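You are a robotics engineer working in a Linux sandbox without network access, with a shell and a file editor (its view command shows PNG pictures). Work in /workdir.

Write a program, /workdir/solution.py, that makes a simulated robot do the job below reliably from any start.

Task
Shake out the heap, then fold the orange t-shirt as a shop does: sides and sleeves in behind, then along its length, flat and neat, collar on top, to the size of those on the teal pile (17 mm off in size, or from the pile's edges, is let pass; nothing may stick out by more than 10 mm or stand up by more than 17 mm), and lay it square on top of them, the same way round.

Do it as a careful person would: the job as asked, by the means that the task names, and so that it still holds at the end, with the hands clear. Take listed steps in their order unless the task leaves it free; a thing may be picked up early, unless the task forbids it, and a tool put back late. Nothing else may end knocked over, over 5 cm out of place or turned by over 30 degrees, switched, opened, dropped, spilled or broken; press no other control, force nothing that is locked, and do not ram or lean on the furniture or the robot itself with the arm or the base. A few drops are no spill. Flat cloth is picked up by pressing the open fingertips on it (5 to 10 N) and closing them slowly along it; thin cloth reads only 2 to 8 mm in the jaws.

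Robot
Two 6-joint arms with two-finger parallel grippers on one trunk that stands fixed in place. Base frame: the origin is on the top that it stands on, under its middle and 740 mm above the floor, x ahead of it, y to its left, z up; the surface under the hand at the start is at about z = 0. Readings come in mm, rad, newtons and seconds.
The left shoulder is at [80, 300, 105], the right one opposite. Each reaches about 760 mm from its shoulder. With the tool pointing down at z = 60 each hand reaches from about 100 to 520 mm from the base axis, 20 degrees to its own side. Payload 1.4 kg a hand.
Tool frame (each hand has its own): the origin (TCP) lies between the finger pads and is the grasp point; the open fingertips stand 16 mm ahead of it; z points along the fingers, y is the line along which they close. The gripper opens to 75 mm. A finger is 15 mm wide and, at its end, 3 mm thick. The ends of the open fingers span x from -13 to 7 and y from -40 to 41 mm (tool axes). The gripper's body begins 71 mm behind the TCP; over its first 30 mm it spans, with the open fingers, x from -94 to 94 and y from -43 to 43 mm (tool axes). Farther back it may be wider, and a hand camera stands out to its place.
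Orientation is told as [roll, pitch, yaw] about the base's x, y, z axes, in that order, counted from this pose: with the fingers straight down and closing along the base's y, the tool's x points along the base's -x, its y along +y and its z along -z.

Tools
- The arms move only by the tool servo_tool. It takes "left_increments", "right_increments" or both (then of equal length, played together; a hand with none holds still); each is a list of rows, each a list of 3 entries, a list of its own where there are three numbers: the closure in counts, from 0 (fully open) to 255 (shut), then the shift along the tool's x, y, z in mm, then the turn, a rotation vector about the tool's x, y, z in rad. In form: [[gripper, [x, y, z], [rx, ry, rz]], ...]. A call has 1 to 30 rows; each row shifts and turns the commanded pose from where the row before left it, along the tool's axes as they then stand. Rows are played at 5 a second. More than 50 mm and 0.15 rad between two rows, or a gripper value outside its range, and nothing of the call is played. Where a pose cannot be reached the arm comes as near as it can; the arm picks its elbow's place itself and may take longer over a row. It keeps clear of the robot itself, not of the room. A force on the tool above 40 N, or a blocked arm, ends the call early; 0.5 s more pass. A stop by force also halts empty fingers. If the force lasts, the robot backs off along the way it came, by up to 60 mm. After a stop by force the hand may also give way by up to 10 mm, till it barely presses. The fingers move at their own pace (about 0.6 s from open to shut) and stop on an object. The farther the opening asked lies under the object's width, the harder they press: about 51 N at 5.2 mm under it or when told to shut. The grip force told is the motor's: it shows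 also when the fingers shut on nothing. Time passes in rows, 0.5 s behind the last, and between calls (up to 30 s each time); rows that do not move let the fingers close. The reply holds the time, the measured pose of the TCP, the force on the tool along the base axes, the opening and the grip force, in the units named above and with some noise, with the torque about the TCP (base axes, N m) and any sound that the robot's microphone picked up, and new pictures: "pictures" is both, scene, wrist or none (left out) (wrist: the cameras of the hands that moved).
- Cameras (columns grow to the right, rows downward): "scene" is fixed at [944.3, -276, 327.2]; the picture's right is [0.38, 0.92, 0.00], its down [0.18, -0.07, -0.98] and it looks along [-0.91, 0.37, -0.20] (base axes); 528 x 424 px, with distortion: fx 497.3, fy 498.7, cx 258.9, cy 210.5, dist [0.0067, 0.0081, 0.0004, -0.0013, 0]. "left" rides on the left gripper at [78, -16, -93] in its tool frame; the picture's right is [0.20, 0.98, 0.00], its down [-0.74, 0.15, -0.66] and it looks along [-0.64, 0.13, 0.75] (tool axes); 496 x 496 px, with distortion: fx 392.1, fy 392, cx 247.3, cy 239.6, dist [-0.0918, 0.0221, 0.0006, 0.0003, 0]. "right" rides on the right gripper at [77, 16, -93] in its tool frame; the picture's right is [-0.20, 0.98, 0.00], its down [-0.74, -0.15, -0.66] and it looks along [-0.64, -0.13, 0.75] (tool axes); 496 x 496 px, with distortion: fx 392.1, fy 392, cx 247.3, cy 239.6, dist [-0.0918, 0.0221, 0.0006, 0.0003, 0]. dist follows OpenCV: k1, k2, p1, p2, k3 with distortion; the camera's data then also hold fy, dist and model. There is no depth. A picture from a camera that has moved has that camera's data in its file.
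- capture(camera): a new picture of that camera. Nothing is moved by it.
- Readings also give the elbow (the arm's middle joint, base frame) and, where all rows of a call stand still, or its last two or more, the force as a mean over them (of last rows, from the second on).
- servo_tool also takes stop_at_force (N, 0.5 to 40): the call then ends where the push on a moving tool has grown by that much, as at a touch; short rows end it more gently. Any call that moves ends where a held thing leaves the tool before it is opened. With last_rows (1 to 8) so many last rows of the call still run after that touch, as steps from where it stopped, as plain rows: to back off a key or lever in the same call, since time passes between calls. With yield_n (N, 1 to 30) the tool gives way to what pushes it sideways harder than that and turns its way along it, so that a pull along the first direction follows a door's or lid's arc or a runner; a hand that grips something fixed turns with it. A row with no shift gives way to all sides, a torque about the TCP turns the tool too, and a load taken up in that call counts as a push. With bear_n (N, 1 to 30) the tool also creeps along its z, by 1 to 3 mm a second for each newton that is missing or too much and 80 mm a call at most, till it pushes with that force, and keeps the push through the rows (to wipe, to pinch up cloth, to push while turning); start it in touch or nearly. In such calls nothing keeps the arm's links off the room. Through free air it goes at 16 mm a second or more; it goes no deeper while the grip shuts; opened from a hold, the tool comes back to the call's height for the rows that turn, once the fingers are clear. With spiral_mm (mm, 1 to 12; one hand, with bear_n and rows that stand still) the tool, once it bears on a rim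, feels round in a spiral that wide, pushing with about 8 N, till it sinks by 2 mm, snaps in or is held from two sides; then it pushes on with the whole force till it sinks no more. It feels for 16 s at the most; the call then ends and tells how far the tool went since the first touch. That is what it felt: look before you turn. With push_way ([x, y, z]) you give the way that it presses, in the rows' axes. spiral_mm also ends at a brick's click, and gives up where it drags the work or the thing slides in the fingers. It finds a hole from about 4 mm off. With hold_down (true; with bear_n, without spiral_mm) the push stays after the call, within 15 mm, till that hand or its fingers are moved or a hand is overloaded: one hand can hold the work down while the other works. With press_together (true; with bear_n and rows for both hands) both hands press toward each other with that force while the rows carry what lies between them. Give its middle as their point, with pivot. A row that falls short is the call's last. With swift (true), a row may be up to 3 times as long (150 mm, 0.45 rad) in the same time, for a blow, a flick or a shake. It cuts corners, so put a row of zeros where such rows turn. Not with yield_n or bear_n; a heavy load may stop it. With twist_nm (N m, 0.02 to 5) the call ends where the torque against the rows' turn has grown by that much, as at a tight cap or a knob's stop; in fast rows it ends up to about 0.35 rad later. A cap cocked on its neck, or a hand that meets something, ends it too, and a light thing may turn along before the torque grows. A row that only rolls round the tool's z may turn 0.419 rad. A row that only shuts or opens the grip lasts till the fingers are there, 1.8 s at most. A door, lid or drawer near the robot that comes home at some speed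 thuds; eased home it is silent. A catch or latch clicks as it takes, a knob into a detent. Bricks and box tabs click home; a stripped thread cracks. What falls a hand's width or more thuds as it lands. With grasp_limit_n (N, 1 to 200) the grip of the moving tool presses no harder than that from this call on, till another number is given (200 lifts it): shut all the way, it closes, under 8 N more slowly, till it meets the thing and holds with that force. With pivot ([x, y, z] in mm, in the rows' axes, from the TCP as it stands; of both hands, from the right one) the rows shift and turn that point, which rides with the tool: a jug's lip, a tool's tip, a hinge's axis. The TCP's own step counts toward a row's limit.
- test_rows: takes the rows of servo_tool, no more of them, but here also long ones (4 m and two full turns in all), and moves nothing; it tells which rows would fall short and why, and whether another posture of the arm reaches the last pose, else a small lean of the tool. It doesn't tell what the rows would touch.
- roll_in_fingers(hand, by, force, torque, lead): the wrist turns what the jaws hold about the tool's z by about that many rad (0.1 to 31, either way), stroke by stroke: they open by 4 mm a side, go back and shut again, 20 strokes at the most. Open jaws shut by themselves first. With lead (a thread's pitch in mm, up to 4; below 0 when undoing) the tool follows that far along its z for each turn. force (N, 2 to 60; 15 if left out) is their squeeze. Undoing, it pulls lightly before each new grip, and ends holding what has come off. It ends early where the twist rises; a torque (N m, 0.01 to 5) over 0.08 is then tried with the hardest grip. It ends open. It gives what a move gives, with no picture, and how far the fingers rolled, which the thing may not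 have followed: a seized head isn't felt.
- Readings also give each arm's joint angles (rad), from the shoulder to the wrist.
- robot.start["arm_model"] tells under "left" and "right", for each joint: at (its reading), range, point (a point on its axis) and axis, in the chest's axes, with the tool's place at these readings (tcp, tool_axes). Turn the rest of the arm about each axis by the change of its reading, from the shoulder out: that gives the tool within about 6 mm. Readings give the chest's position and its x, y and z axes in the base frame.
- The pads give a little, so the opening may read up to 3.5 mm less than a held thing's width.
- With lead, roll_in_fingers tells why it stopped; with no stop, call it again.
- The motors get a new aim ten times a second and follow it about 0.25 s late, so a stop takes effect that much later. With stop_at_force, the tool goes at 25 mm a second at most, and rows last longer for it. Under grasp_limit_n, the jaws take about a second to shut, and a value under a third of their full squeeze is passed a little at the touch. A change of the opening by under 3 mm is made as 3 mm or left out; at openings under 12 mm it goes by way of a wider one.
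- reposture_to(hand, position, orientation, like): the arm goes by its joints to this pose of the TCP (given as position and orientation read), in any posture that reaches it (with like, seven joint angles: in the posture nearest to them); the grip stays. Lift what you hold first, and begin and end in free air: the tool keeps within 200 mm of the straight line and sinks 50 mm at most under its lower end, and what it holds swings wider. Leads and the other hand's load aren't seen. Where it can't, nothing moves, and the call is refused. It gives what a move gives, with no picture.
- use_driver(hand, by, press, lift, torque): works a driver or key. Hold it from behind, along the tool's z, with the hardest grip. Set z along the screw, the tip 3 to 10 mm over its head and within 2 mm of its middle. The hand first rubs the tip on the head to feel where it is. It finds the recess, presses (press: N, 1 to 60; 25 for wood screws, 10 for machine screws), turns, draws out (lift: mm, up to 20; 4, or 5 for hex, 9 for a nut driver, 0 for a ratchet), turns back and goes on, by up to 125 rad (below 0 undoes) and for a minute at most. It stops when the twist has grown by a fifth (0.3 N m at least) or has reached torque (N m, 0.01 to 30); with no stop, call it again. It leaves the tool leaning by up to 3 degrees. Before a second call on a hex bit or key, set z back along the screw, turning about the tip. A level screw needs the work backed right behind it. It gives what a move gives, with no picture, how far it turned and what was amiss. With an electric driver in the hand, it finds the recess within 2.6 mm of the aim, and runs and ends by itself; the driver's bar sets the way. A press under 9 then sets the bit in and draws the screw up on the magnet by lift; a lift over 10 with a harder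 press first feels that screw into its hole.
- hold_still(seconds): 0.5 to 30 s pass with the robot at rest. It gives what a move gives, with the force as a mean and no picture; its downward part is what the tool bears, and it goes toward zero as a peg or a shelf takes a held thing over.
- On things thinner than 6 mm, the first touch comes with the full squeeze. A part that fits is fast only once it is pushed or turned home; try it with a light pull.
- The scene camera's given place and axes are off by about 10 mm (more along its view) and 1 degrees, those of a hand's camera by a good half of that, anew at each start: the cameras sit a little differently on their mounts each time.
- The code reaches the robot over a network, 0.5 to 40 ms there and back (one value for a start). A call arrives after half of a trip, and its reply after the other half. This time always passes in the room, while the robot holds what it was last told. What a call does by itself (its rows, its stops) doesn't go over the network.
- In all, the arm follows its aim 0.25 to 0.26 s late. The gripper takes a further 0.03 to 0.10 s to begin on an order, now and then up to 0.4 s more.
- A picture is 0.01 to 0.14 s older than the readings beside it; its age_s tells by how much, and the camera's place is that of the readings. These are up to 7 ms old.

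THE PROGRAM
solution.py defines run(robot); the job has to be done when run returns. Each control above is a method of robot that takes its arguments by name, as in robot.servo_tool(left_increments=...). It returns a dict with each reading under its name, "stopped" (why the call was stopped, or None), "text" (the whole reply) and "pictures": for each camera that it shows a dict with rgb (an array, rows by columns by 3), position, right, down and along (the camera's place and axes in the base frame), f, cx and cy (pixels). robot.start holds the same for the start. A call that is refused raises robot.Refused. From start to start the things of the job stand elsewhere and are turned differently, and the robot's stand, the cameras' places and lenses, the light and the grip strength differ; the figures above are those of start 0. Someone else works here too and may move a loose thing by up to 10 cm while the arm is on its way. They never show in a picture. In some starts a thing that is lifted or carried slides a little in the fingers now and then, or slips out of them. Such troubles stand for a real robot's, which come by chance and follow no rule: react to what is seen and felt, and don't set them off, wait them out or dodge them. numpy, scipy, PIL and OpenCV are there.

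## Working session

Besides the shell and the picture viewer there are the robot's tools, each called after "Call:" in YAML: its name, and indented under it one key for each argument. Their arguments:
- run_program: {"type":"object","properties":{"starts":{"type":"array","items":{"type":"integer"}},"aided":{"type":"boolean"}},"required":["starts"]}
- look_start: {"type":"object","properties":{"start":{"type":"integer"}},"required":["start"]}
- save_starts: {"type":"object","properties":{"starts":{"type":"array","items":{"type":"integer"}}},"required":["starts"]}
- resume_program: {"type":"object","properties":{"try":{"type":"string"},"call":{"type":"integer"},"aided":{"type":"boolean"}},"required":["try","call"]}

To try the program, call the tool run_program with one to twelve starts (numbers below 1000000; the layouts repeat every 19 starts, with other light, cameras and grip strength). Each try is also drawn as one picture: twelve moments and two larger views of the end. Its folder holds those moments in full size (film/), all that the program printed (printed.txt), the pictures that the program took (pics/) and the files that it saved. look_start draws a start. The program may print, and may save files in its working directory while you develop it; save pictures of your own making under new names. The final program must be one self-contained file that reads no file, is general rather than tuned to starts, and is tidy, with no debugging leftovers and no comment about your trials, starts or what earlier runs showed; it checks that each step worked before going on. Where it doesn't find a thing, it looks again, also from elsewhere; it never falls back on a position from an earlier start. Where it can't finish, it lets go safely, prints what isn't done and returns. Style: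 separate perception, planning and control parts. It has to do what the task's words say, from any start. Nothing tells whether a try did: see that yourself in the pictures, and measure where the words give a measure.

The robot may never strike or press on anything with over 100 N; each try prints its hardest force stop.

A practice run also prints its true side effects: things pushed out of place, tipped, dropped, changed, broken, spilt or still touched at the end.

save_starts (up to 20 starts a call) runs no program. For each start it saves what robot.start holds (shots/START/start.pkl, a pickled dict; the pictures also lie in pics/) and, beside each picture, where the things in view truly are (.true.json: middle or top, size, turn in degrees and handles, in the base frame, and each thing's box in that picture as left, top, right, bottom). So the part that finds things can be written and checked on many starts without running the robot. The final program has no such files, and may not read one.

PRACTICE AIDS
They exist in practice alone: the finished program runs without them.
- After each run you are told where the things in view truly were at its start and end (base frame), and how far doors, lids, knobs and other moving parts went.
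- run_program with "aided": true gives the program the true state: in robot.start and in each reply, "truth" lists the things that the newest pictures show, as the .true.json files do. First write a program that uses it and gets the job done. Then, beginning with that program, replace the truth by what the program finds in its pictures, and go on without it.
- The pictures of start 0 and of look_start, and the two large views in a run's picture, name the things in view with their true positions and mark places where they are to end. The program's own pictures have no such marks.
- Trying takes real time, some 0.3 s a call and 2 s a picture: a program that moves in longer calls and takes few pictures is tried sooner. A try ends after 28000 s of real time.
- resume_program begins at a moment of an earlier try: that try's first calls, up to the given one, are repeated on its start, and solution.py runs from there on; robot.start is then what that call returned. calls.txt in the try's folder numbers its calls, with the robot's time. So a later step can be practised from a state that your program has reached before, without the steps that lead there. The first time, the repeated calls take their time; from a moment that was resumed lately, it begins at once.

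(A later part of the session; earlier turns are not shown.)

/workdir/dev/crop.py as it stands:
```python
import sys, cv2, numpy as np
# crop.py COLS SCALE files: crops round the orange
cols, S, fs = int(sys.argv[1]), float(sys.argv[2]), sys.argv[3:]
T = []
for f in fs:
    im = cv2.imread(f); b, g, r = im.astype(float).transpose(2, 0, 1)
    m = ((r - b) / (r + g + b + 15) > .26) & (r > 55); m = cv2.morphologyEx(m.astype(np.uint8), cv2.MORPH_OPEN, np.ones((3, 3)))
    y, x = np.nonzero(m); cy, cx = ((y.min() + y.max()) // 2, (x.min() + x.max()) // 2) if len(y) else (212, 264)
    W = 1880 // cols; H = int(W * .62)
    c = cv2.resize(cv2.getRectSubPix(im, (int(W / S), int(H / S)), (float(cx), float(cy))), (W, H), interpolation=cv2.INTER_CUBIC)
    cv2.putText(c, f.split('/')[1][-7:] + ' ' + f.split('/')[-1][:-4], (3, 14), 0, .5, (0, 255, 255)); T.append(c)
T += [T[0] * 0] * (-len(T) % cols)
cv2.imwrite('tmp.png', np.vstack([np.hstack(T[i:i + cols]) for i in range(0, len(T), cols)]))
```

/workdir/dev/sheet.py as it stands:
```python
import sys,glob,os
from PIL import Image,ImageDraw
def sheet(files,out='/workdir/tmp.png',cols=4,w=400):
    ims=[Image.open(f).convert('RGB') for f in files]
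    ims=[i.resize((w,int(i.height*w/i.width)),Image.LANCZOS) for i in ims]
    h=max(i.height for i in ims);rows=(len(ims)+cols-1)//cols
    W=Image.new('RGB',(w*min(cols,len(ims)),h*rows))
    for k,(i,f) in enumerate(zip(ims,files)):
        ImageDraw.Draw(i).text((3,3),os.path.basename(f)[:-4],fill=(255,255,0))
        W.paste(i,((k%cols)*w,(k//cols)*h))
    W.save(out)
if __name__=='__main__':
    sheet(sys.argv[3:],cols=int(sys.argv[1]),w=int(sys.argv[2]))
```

View /workdir/tmp1.png

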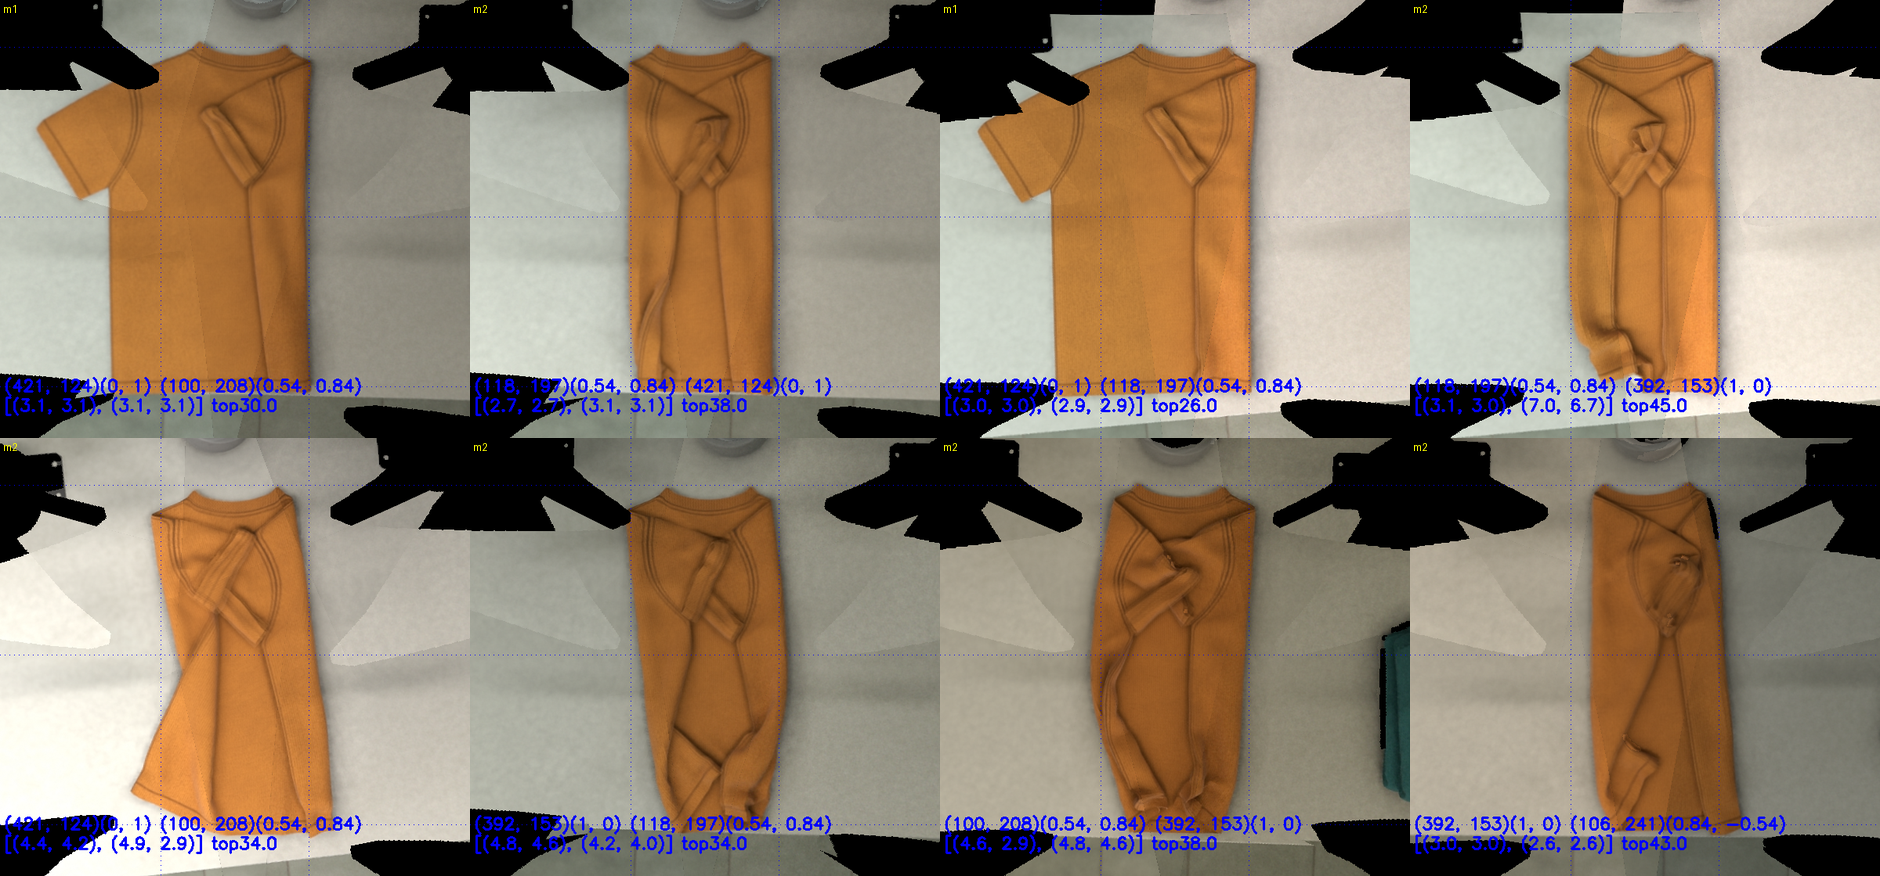

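View /workdir/runs/018_start13/film.png

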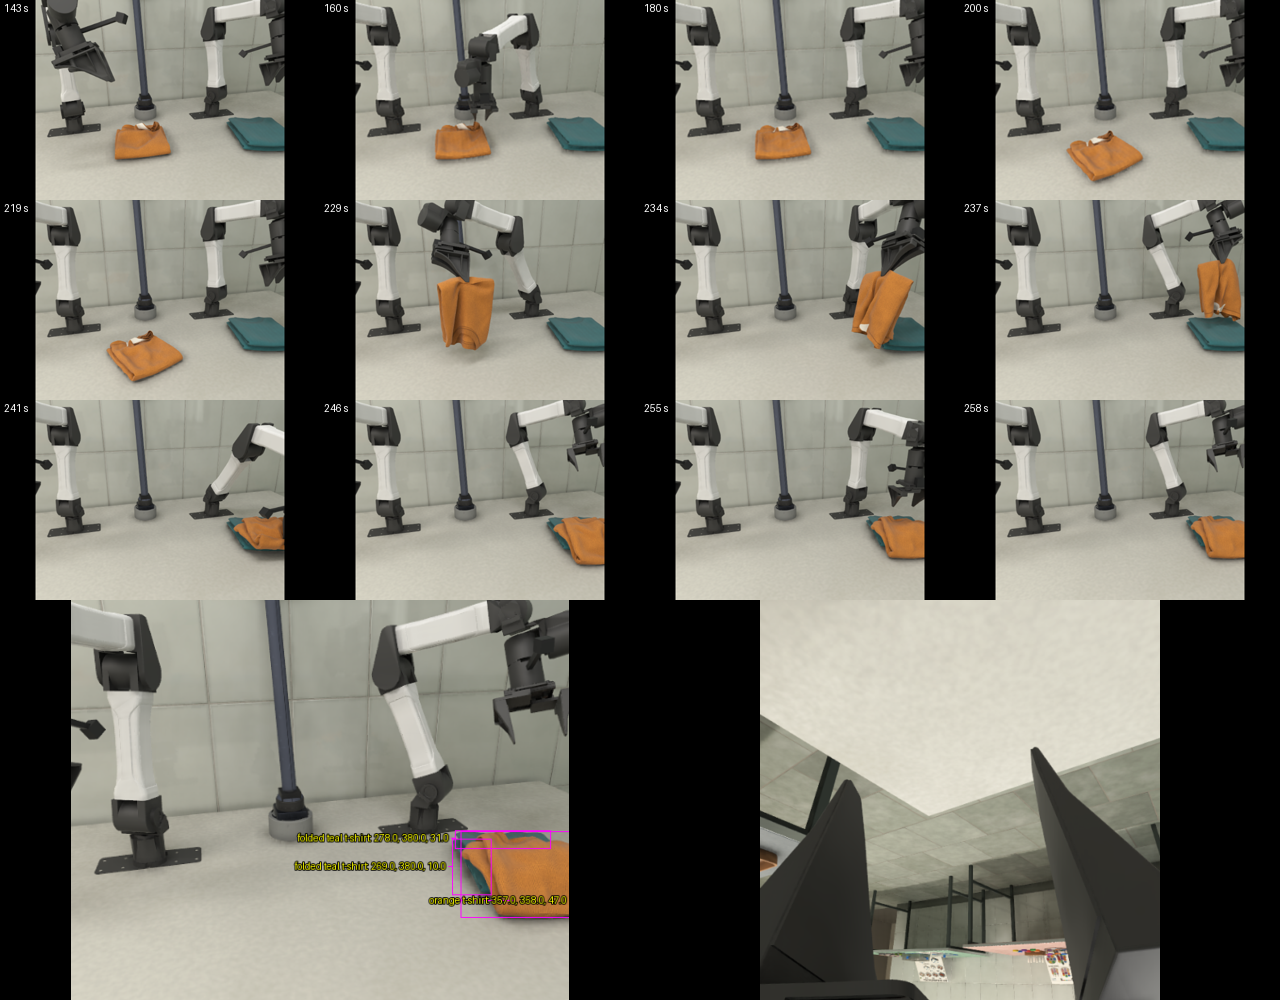

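```bash
cd /workdir && grep -hv '^  \[' runs/01[4-8]_*/log.txt | cut -c1-260; ls runs/01[4-7]_*/*.png; grep -h RESULT runs/019_*/log.txt | cut -c1-230; tail -n 14 runs/016_start13/solution.py
```

```text
strip own [[438, 48, 7], [431, -85, 27], [96, 14, 35], [83, -40, 15]] neck [13. -3.] top 38.0 open 0.52 {}
strip [ 2.3 -6.5] 0.006237914124732055 434.2384762074853 180.0
[{'name': 'orange t-shirt', 'centre': [295.0, -31.0, 8.0], 'corners': [[517.0, -104.0, 27.0], [521.0, 66.0, 15.0], [95.0, 46.0, 3.0], [110.0, -126.0, 7.0]], 'top_z': 38.0, 'own_corners': [[520.0, 29.0, 7.0], [517.0, -104.0, 27.0], [179.0, -16.0, 35.0], [168.0,
plan cost 10.561675015019926
   landed right out -1.7 side -3.3 tipz 1.3 level 0.009
   shift {'right': array([13.7,  1.8])} miss 0.03108514659747857 True [2.7]
hem pinched own [[441, 45, 8], [438, -91, 24], [102, 19, 35], [88, -34, 14]] neck [19.  4.] top 38.0 open 0.51 {}
hem top own [[247, 33, 159], [289, -23, 69], [102, 19, 35], [88, -34, 14]] neck [19.  4.] top 169.0 open 0.32 {}
hem over own [[105, 0, 20], [139, -19, 47], [92, 13, 17], [87, -35, 10]] neck [19.  4.] top 73.0 open 0.26 {}
packet own [[107, -1, 22], [141, -22, 44], [94, 13, 20], [88, -36, 10]] neck [19.  4.] top 71.0 open 0.26 {}
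packet [ 93.2 -38.3] 0.022304270684691617 218.79009393489733 182.0
plan cost 8.32707461596656
   landed left out -1.5 side 1.2 tipz 11.8 level -0.003
   shift {'left': array([  1.7, -12.1])} miss 0.00886288953650914 True [8.2]
side pinched own [[100, -1, 20], [126, -36, 27], [87, 12, 20], [84, -37, 7]] neck [12.  3.] top 71.0 open 0.26 {}
carry0 own [[83, -468, 22], [107, -450, 57], [67, -458, 20], [74, -507, 11]] neck [  -4. -486.] top 89.0 open 0.26 {}
carry1 own [[81, -467, 23], [78, -354, 86], [67, -457, 21], [73, -506, 11]] neck [  -4. -486.] top 120.0 open 0.24 {}
carry2 own [[88, -397, 23], [108, -211, 86], [73, -388, 21], [86, -435, 13]] neck [  14. -436.] top 120.0 open 0.26 {}
carry3 own [[98, -271, 24], [131, -70, 85], [90, -267, 20], [105, -308, 16]] neck [  41. -323.] top 120.0 open 0.26 {}
carry4 own [[83, -204, 25], [131, 23, 70], [87, -210, 14], [75, -224, 29]] neck [  44. -273.] top 111.0 open 0.24 {}
carry5 own [[70, -171, 26], [132, 54, 45], [79, -185, 15], [58, -189, 30]] neck [  30. -247.] top 83.0 open 0.24 {}
end own [[70, -177, 22], [132, 55, 43], [80, -187, 13], [59, -196, 27]] neck [  29. -247.] top 86.0 open 0.25 {}
strip own [[434, 22, 15], [410, -9, 21], [102, 2, 38], [84, -29, 14]] neck [15. -7.] top 45.0 open 0.51 {}
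strip [ 3.3 -7.4] 0.024143546199855273 433.40768588740787 186.0
[{'name': 'orange t-shirt', 'centre': [313.0, -67.0, 8.0], 'corners': [[549.0, 4.0, 5.0], [128.0, 36.0, 5.0], [119.0, -141.0, 11.0], [516.0, -136.0, 17.0]], 'top_z': 45.0, 'own_corners': [[535.0, -64.0, 15.0], [508.0, -92.0, 21.0], [203.0, -53.0, 38.0], [182.0
plan cost 45.24866482305097
   landed left out -2.2 side 1.0 tipz 4.0 level -0.003
   landed right out -0.7 side -4.4 tipz 4.3 level 0.006
   shift {'left': array([12.2, -1.4]), 'right': array([ 9.2, -0. ])} miss 0.18330283650401644 True [7.4, 4.2]
hem pinched own [[429, 25, 11], [408, -32, 34], [106, 9, 37], [87, -21, 14]] neck [19.  4.] top 45.0 open 0.49 {}
hem top own [[250, 15, 146], [226, -32, 172], [105, 9, 37], [87, -21, 14]] neck [19.  4.] top 174.0 open 0.32 {}
hem over own [[77, 15, 44], [56, -33, 54], [99, 10, 23], [86, -22, 12]] neck [19.  4.] top 55.0 open 0.26 {}
packet own [[58, 12, 41], [10, -27, 4], [99, 11, 25], [87, -22, 12]] neck [19.  4.] top 55.0 open 0.26 {}
packet [110.6 -44.9] -0.1113005002649586 211.2991488687031 186.0
plan cost 26.135360862199796
   landed left out -1.0 side -2.3 tipz 6.7 level 0.008
   shift {'left': array([ -0.5, -10.2])} miss 0.005287429120087892 True [8.0]
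side pinched own [[41, -2, 35], [5, -43, 4], [92, 0, 24], [78, -22, 10]] neck [12. -8.] top 54.0 open 0.26 {}
carry0 own [[37, -452, 19], [87, -503, 114], [106, -430, 24], [100, -457, 9]] neck [  36. -448.] top 195.0 open 0.2 {}
carry1 own [[76, -398, 7], [51, -386, 187], [135, -351, 22], [156, -385, 20]] neck [ 128. -413.] top 264.0 open 0.13 {}
carry2 own [[86, -265, 7], [55, -253, 175], [143, -216, 24], [164, -244, 18]] neck [ 172. -279.] top 272.0 open 0.13 {}
carry3 own [[76, -144, 14], [68, -122, 160], [122, -121, 28], [154, -163, 18]] neck [ 190. -204.] top 278.0 open 0.14 {}
carry4 own [[87, -106, 2], [69, -50, 127], [121, -109, 24], [150, -144, 14]] neck [ 198. -190.] top 223.0 open 0.18 {}
carry5 own [[88, -107, 2], [51, -18, 75], [122, -110, 24], [151, -144, 15]] neck [ 200. -188.] top 105.0 open 0.24 {}
end own [[88, -106, 2], [18, 20, 61], [122, -110, 23], [151, -144, 15]] neck [ 200. -188.] top 109.0 open 0.26 {}
start top 26.0 mean 5.0 centre [213. -22.] neck [15.  9.] own [[432, 28, 16], [448, -150, 2], [100, -243, 2], [82, -27, 16]]
loop top 26.0 mean 4.0 centre [213. -22.] neck [15.  9.] own [[434, 35, 18], [448, -150, 2], [100, -243, 2], [83, -26, 17]]
cuff top 26.0 mean 4.0 centre [213. -22.] neck [15. 10.] own [[434, 34, 16], [448, -151, 2], [100, -243, 2], [84, -28, 14]]
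later top 26.0 mean 4.0 centre [213. -22.] neck [15. 10.] own [[434, 34, 16], [448, -151, 2], [100, -243, 2], [84, -28, 14]]
end own [[434, 34, 16], [448, -151, 2], [100, -243, 2], [84, -28, 14]] neck [15. 10.] top 26.0 open 0.78 {}
start top 55.0 mean 14.0 centre [129.  -2.] neck [22. -3.] own [[61, 6, 41], [14, -34, 4], [102, 6, 25], [91, -27, 12]]
fold top 55.0 mean 13.0 centre [127.   6.] neck [20.  5.] own [[55, 13, 39], [13, -28, 5], [100, 13, 25], [88, -21, 12]]
all top 46.0 mean 11.0 centre [126.   6.] neck [20.  5.] own [[46, 12, 19], [12, -27, 4], [98, 13, 19], [89, -24, 11]]
slid top 46.0 mean 11.0 centre [212.   8.] neck [106.   5.] own [[132, 14, 19], [99, -26, 4], [183, 15, 19], [176, -22, 11]]
turned top 46.0 mean 11.0 centre [207.   7.] neck [112. -41.] own [[132, -22, 19], [119, -73, 4], [177, 1, 21], [188, -36, 10]]
end own [[132, -22, 19], [119, -73, 4], [177, 1, 21], [188, -36, 10]] neck [112. -41.] top 46.0 open 0.26 {}
packet [ 198.3 -104.6] 0.34941682680055286 214.71607256304839 184.0
plan cost 30.36807079371026
   landed left out -0.5 side 0.5 tipz 2.8 level 0.001
   shift {'left': array([7.2, 1.7])} miss 0.02540488971432343 True [7.1]
fold pinched own [[42, 6, 18], [8, -33, 4], [93, 6, 20], [85, -31, 10]] neck [16. -2.] top 47.0 open 0.25 {}
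carry0 own [[190, -440, 19], [183, -490, 4], [222, -422, 32], [242, -453, 21]] neck [ 174. -460.] top 148.0 open 0.16 {}
carry1 own [[247, -409, 55], [235, -464, 53], [246, -412, 136], [246, -445, 134]] neck [ 280. -429.] top 270.0 open 0.09 {}
carry2 own [[276, -268, 62], [294, -320, 69], [272, -269, 144], [290, -298, 148]] neck [ 316. -270.] top 287.0 open 0.09 {}
carry3 own [[220, -149, 65], [288, -151, 66], [229, -142, 143], [265, -140, 145]] neck [ 252. -102.] top 284.0 open 0.11 {}
carry4 own [[154, -76, 69], [218, -33, 64], [159, -62, 144], [188, -39, 144]] neck [154. -16.] top 283.0 open 0.11 {}
carry5 own [[85, -30, 70], [112, 45, 63], [81, -14, 144], [91, 21, 144]] neck [49. 22.] top 282.0 open 0.11 {}
carry6 own [[82, -41, 43], [119, 58, 53], [121, -20, 48], [102, 22, 73]] neck [ 82. -13.] top 162.0 open 0.14 {}
carry7 own [[106, -60, 51], [159, 74, 65], [164, -17, 57], [168, 27, 75]] neck [120.  29.] top 103.0 open 0.21 {}
u0 70
laid top 98.0 mean 49.0 centre [207.  -2.] neck [121.  26.] own [[107, -63, 49], [160, 76, 62], [167, -15, 56], [171, 28, 77]]
end top 81.0 mean 47.0 centre [182.  -5.] neck [88. 25.] own [[83, -67, 46], [139, 75, 51], [146, -11, 49], [143, 26, 66]]
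runs/014_start2/end.png
runs/014_start2/film.png
runs/014_start2/packet.png
runs/014_start2/strip.png
runs/015_start13/end.png
runs/015_start13/film.png
runs/015_start13/packet.png
runs/015_start13/strip.png
runs/016_start13/end.png
runs/016_start13/film.png
runs/017_start13/end.png
runs/017_start13/film.png
RESULT 12 m1 H80 du10 du2-10 bulge25|wide55 back(60, 0)|(2.9, 2.9) top36.0 [64, 72, 78, 82, 88, 94, 94] [[429, 75, 7], [100, -73, 10]]
RESULT 12 m2 H100 du15 du2-15 bulge25|span24 margin4|(2.2, 2.0) top43.0 [-68, -72, -78, -88, -96, -100, -104] [[429, -91, 7], [87, 24, 29]]
RESULT 13 m1 H110 du110 du2-10 at0.25|span30 margin4 wide50 back(55, 0)|(4.0, 3.6) top30.0 [76, 80, 84, 86, 96, 104, 116] [[434, 99, 6], [117, -72, 11]]
RESULT 13 m2 H95 du115 du2-10 bulge15|at0.5 swiftTrue span30 margin4|(3.8, 3.4) top43.0 [-76, -86, -96, -102, -110, -116, -120] [[437, -102, 7], [88, 21, 11]]
RESULT 17 m1 H65 du125 du2-12 bulge10|span20 margin4|(4.0, 4.0) top29.0 [80, 84, 88, 92, 94, 100, 104] [[433, 87, 7], [97, -49, 25]]
RESULT 17 m2 H110 du125 du2-20 bulge10|span30 margin4 z128|(4.0, 3.6) top48.0 [-60, -64, -76, -84, -90, -96, -96] [[428, -66, 6], [76, 15, 23]]
RESULT 2 m1 H80 du112 du2-8||(3.1, 3.1) top26.0 [80, 86, 90, 90, 92, 94, 96] [[431, 79, 7], [79, -33, 16]]
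RESULT 2 m2 H80 du125 du2-8 span28|margin5|(3.7, 3.7) top36.0 [-78, -84, -90, -94, -104, -112, -118] [[439, -101, 8], [113, 49, 24]]
RESULT 21 m1 H80 du112 du2-15 swiftTrue|span24 margin4|(2.4, 2.4) top27.0 [78, 82, 86, 86, 90, 92, 96] [[430, 82, 7], [110, -61, 12]]
RESULT 21 m2 H100 du112 du2-8 swiftTrue|back(0, 15)|(3.7, 3.5) top43.0 [-78, -82, -86, -82, -86, -100, -110] [[434, -92, 14], [88, 34, 24]]
RESULT 24 m1 H95 du125 du2-15 at0.5|back(0, 15)|(2.8, 2.8) top33.0 [72, 76, 84, 86, 92, 94, 96] [[438, 36, 13], [73, -2, 27]]
RESULT 24 m2 H95 du115 du2-15 at0.5|bulge15 span30 margin3 wide50 back(55, 5)|(2.8, 2.6) top48.0 [-66, -68, -76, -82, -88, -94, -98] [[438, -80, 7], [97, 41, 43]]
RESULT 4 m1 H95 du1-5 du2-6 bulge35|at0.5 span30 margin3|(3.8, 3.5) top44.0 [70, 76, 84, 90, 94, 96, 100] [[430, 81, 7], [77, -21, 12]]
RESULT 4 m2 H80 du118 du2-20 bulge20|at0.5 lean0.0|(4.1, 2.6) top47.0 [-54, -60, -70, -82, -92, -102, -110] [[441, -89, 11], [93, 10, 30]]
RESULT 5 m1 H100 du112 du2-8 span28|margin5|(4.0, 3.8) top30.0 [74, 78, 84, 90, 96, 102, 108] [[436, 75, 7], [91, -43, 13]]
RESULT 5 m2 H100 du125 du2-12 wide55|back(60, 0)|(2.9, 2.9) top36.0 [-62, -74, -90, -106, -124, -138, -146] [[421, -129, 8], [131, 59, 21]]
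    d, eyes, shirt = setup(robot)
    status(d, shirt, 'start')
    if robot.start['clock'] < 80:
        pat(d, 'left', [shirt.world([u, 84]) for u in (410, 340, 270, 200, 130, 60)], shirt.axes[0], opening=35); eyes.park('left'); status(d, shirt, 'loop')
        pat(d, 'left', [shirt.world(p) for p in ((150, 10), (110, -15))], unit([.84, .54]) @ shirt.axes, opening=25); eyes.park('left'); status(d, shirt, 'cuff')
        d.robot.hold_still(seconds=5); status(d, shirt, 'later')
        overview(d, eyes, shirt, 'end')
    else:
        f = Frame(shirt.world([3, -7]), shirt.angle)
        pat(d, 'left', [f.world([195, v]) for v in (65, 0, -65)], f.axes[1], opening=35, z=10, high=65); eyes.park('left'); status(d, f, 'fold')
        pat(d, 'left', [f.world([u, v]) for v in (75, 0, -75) for u in (130, 60)], f.axes[1], opening=35, z=10, high=65); eyes.park('left'); status(d, f, 'all')
        slide(d, 'left', f.world([150, 0]), f.world([250, 0]), f.axes[1]); eyes.park('left'); status(d, f, 'slid')
        slide(d, 'left', f.world([210, 0]), f.world([210, 0]), f.axes[1], swing=.5); eyes.park('left'); status(d, f, 'turned')
        overview(d, eyes, f, 'end', 15)
```

```bash
cd /workdir && ls runs/016_start13/pics runs/017_start13/pics | head -80; python3 dev/sheet.py 3 620 runs/016_start13/end.png runs/015_start13/packet.png runs/017_start13/end.png; cp tmp.png tmp1.png; python3 dev/crop.py 3 3.2 runs/016_start13/film/11*.png runs/017_start13/film/0[1-5]*.png
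```

```text
runs/016_start13/pics:
034_scene.json
034_scene.png
053_scene.json
053_scene.png
061_scene.json
061_scene.png
064_scene.json
064_scene.png
065_left.json
065_left.png
066_left.json
066_left.png
069_right.json
069_right.png
070_right.json
070_right.png

runs/017_start13/pics:
097_scene.json
097_scene.png
107_scene.json
107_scene.png
124_scene.json
124_scene.png
127_left.json
127_left.png
127_scene.json
127_scene.png
128_left.json
128_left.png
128_scene.json
128_scene.png
130_scene.json
130_scene.png
133_left.json
133_left.png
133_scene.json
133_scene.png
134_left.json
134_left.png
134_scene.json
134_scene.png
136_scene.json
136_scene.png
137_left.json
137_left.png
138_left.json
138_left.png
140_right.json
140_right.png
141_right.json
141_right.png
```

View /workdir/tmp1.png

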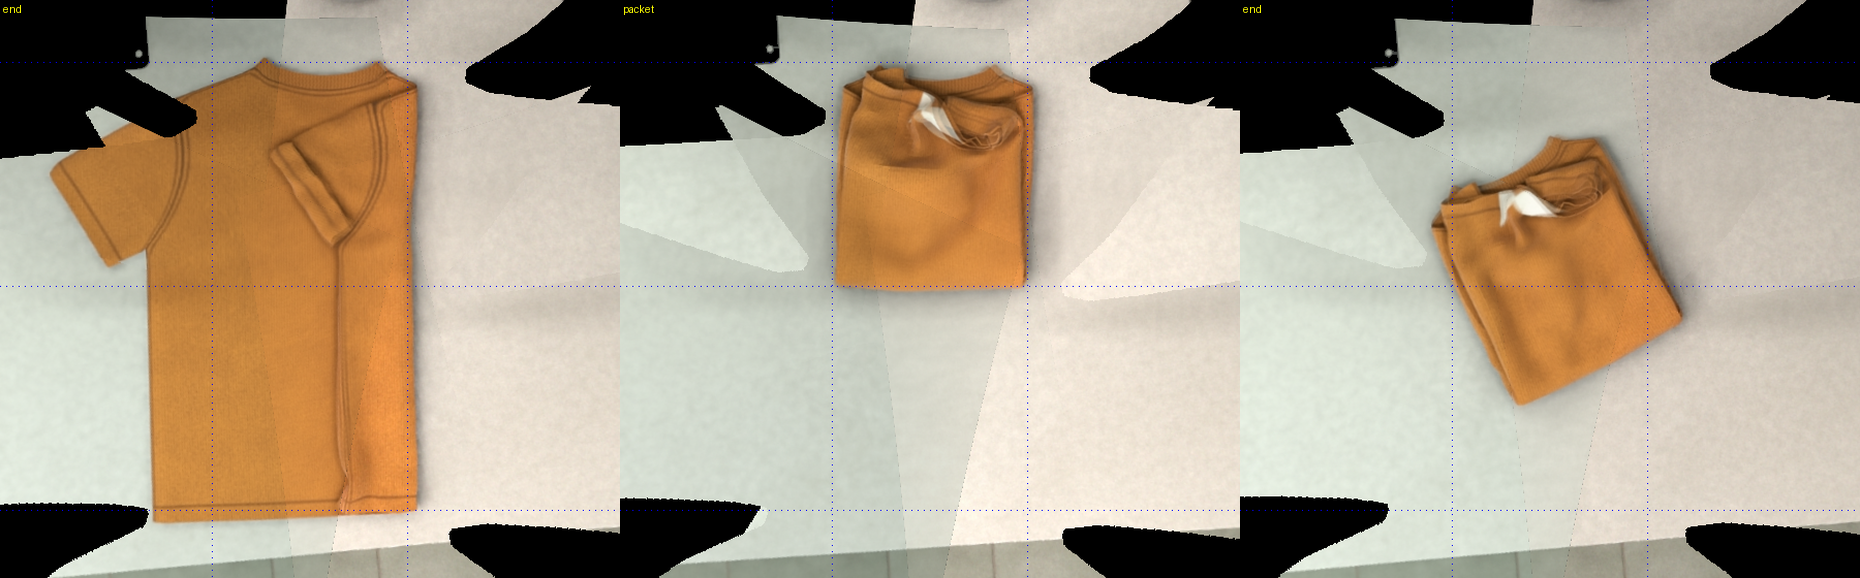

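View /workdir/tmp.png

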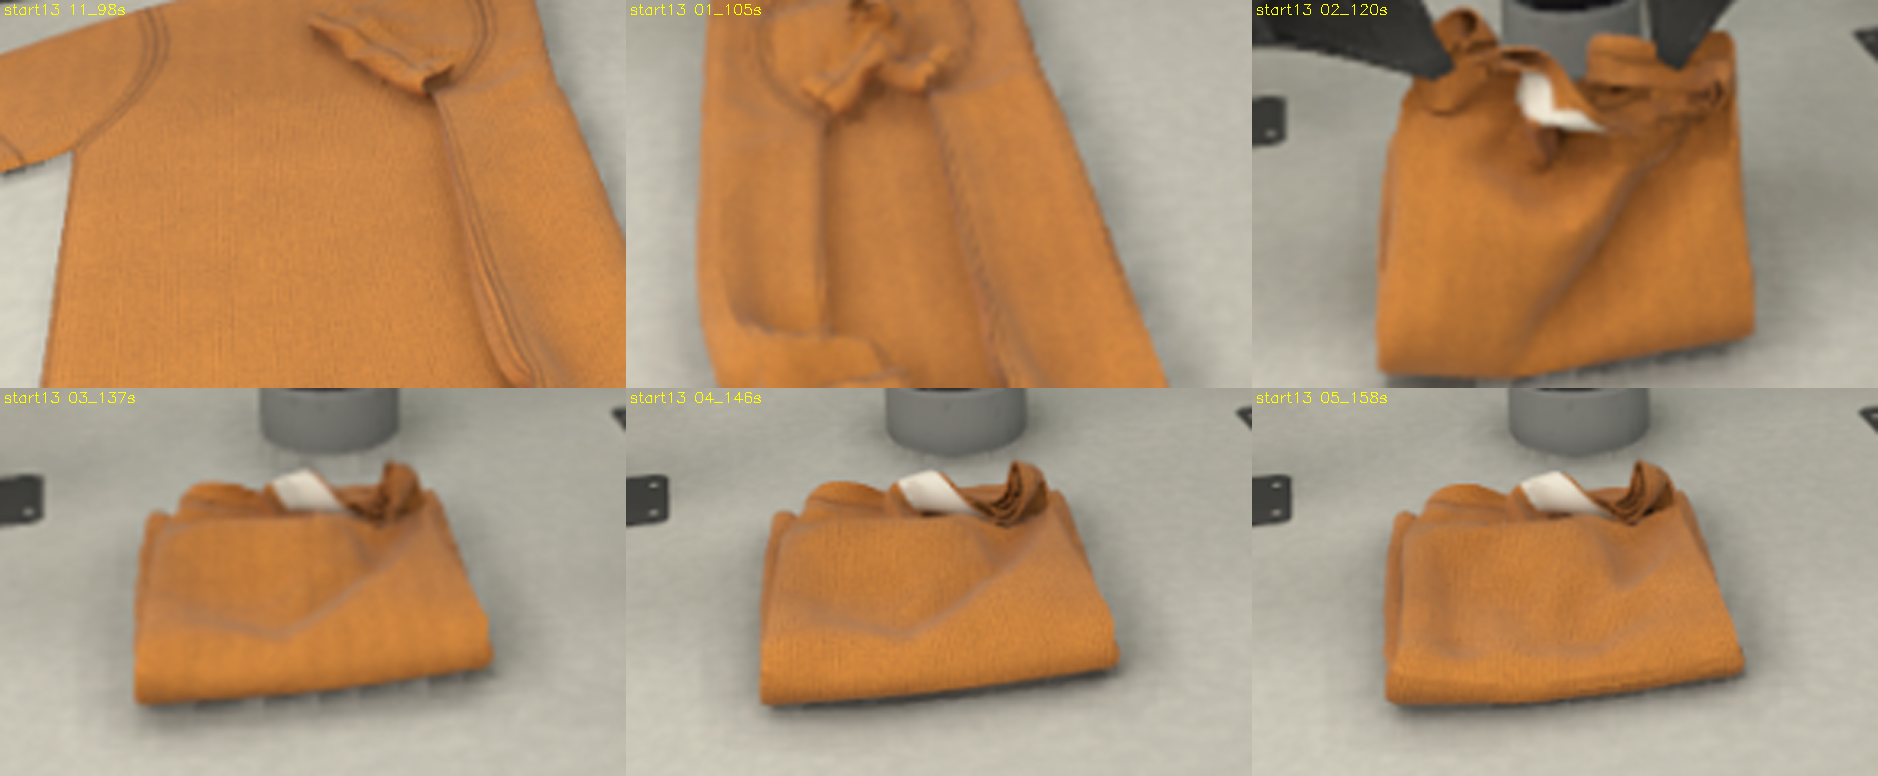

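```bash
cd /workdir && for f in e5 e6 e7 e8 e9 e11 e12; do echo "== $f"; grep -n -i -E "plan =|\{[0-9]+:|dict\(|Grip\(" dev/$f.py | cut -c1-250 | head -12; done
```

```text
== e5
== e6
== e7
== e8
6:    grips = {h: Grip(shirt.world(g), n @ shirt.axes, span)}
== e9
== e11
23:    grips = {h: Grip(f.world([L - 7 - 38, v]), f.axes[0], 38, 4) for h, v in jobs.items()}
37:    hem_up(d, eyes, f, L, {2: {'right': 0}, 13: {'left': 52, 'right': -45}, 24: {'left': 0}}[START])
39:    pile = pile_truth(d); h = 'left'; H = {2: 110, 13: 250, 24: 250}[START]
40:    g = Grip(f.world([L / 2, -W / 2 + 8 + 42]), -f.axes[1], 42, 8)
== e12grep: dev/e9.py: No such file or directory
```

```bash
cd /workdir && grep -h RESULT runs/012_*/log.txt | cut -c1-200; python3 dev/sheet.py 4 470 runs/019_start{2,21,17,13}/m1.png runs/019_start{2,21,17,13}/m2.png
```

```text
RESULT 12 m1 g[118. 198.] s36 H45 b35 du-25 (2.7, 2.7) [80, 82, 78, 72, 68, 60, 54] hem [405.  41.] top 49.0
RESULT 12 m2 g[ 118. -198.] s36 H80 b30 du-25 (3.7, 3.7) [-88, -94, -92, -88, -86, -82, -76] hem [407. -63.] top 44.0
RESULT 13 m1 g[118. 198.] s36 H45 b0 du-25 (2.8, 2.8) [96, 90, 82, 76, 68, 60, 54] hem [411.  46.] top 35.0
RESULT 13 m2 g[ 118. -170.] s40 H45 b50 du-20 (3.2, 3.2) [-98, -124, -98, -100, -92, -90, -84] hem [407. -69.] top 41.0
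RESULT 17 m1 g[118. 198.] s36 H30 b40 du-35 (2.6, 2.6) [80, 90, 76, 68, 58, 50, 42] hem [397.  25.] top 36.0
RESULT 17 m2 g[ 118. -198.] s36 H60 b45 du-10 (2.6, 2.6) [-86, -100, -104, -88, -92, -96, -96] hem [420. -77.] top 45.0
RESULT 2 m1 g[118. 170.] s40 H45 b35 du-10 (3.1, 3.1) [78, 106, 86, 86, 84, 86, 84] hem [418.  59.] top 48.0
RESULT 2 m2 g[ 118. -170.] s40 H75 b0 du-10 (3.1, 3.1) [-96, -98, -96, -90, -122, -148, 24] hem [ 390. -150.] top 47.0
RESULT 21 m1 g[ 97. 210.] s36 H45 b35 du-25 (3.8, 3.8) [76, 76, 74, 68, 64, 58, 54] hem [406.  39.] top 40.0
RESULT 21 m2 g[  97. -210.] s36 H45 b0 du-25 (3.5, 3.5) [-104, -100, -92, -80, -76, -68, -60] hem [405. -51.] top 51.0
RESULT 24 m1 g[118. 170.] s40 H30 b0 du-25 (3.0, 3.0) [98, 106, 92, 84, 78, 72, 64] hem [410.  56.] top 35.0
RESULT 24 m2 g[ 118. -170.] s40 H60 b35 du-30 (2.9, 2.9) [-94, -124, -96, -86, -72, -58, -46] hem [396. -37.] top 45.0
RESULT 4 m1 g[140. 172.] s34 H70 b30 du-15 (2.9, 2.9) [76, 116, 98, 86, 82, 76, 74] hem [414.   6.] top 38.0
RESULT 4 m2 g[ 140. -172.] s34 H30 b40 du-15 (4.1, 4.1) [-96, -118, -126, -98, -92, -88, -84] hem [411. -44.] top 40.0
RESULT 5 m1 g[140. 172.] s34 H45 b35 du-10 (3.6, 3.6) [74, 108, 100, 92, 90, 88, 88] hem [415.  64.] top 42.0
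RESULT 5 m2 g[ 140. -172.] s34 H45 b0 du-30 (2.9, 2.9) [-122, -114, -100, -82, -98, -140, -58] hem [ 364. -152.] top 42.0
```

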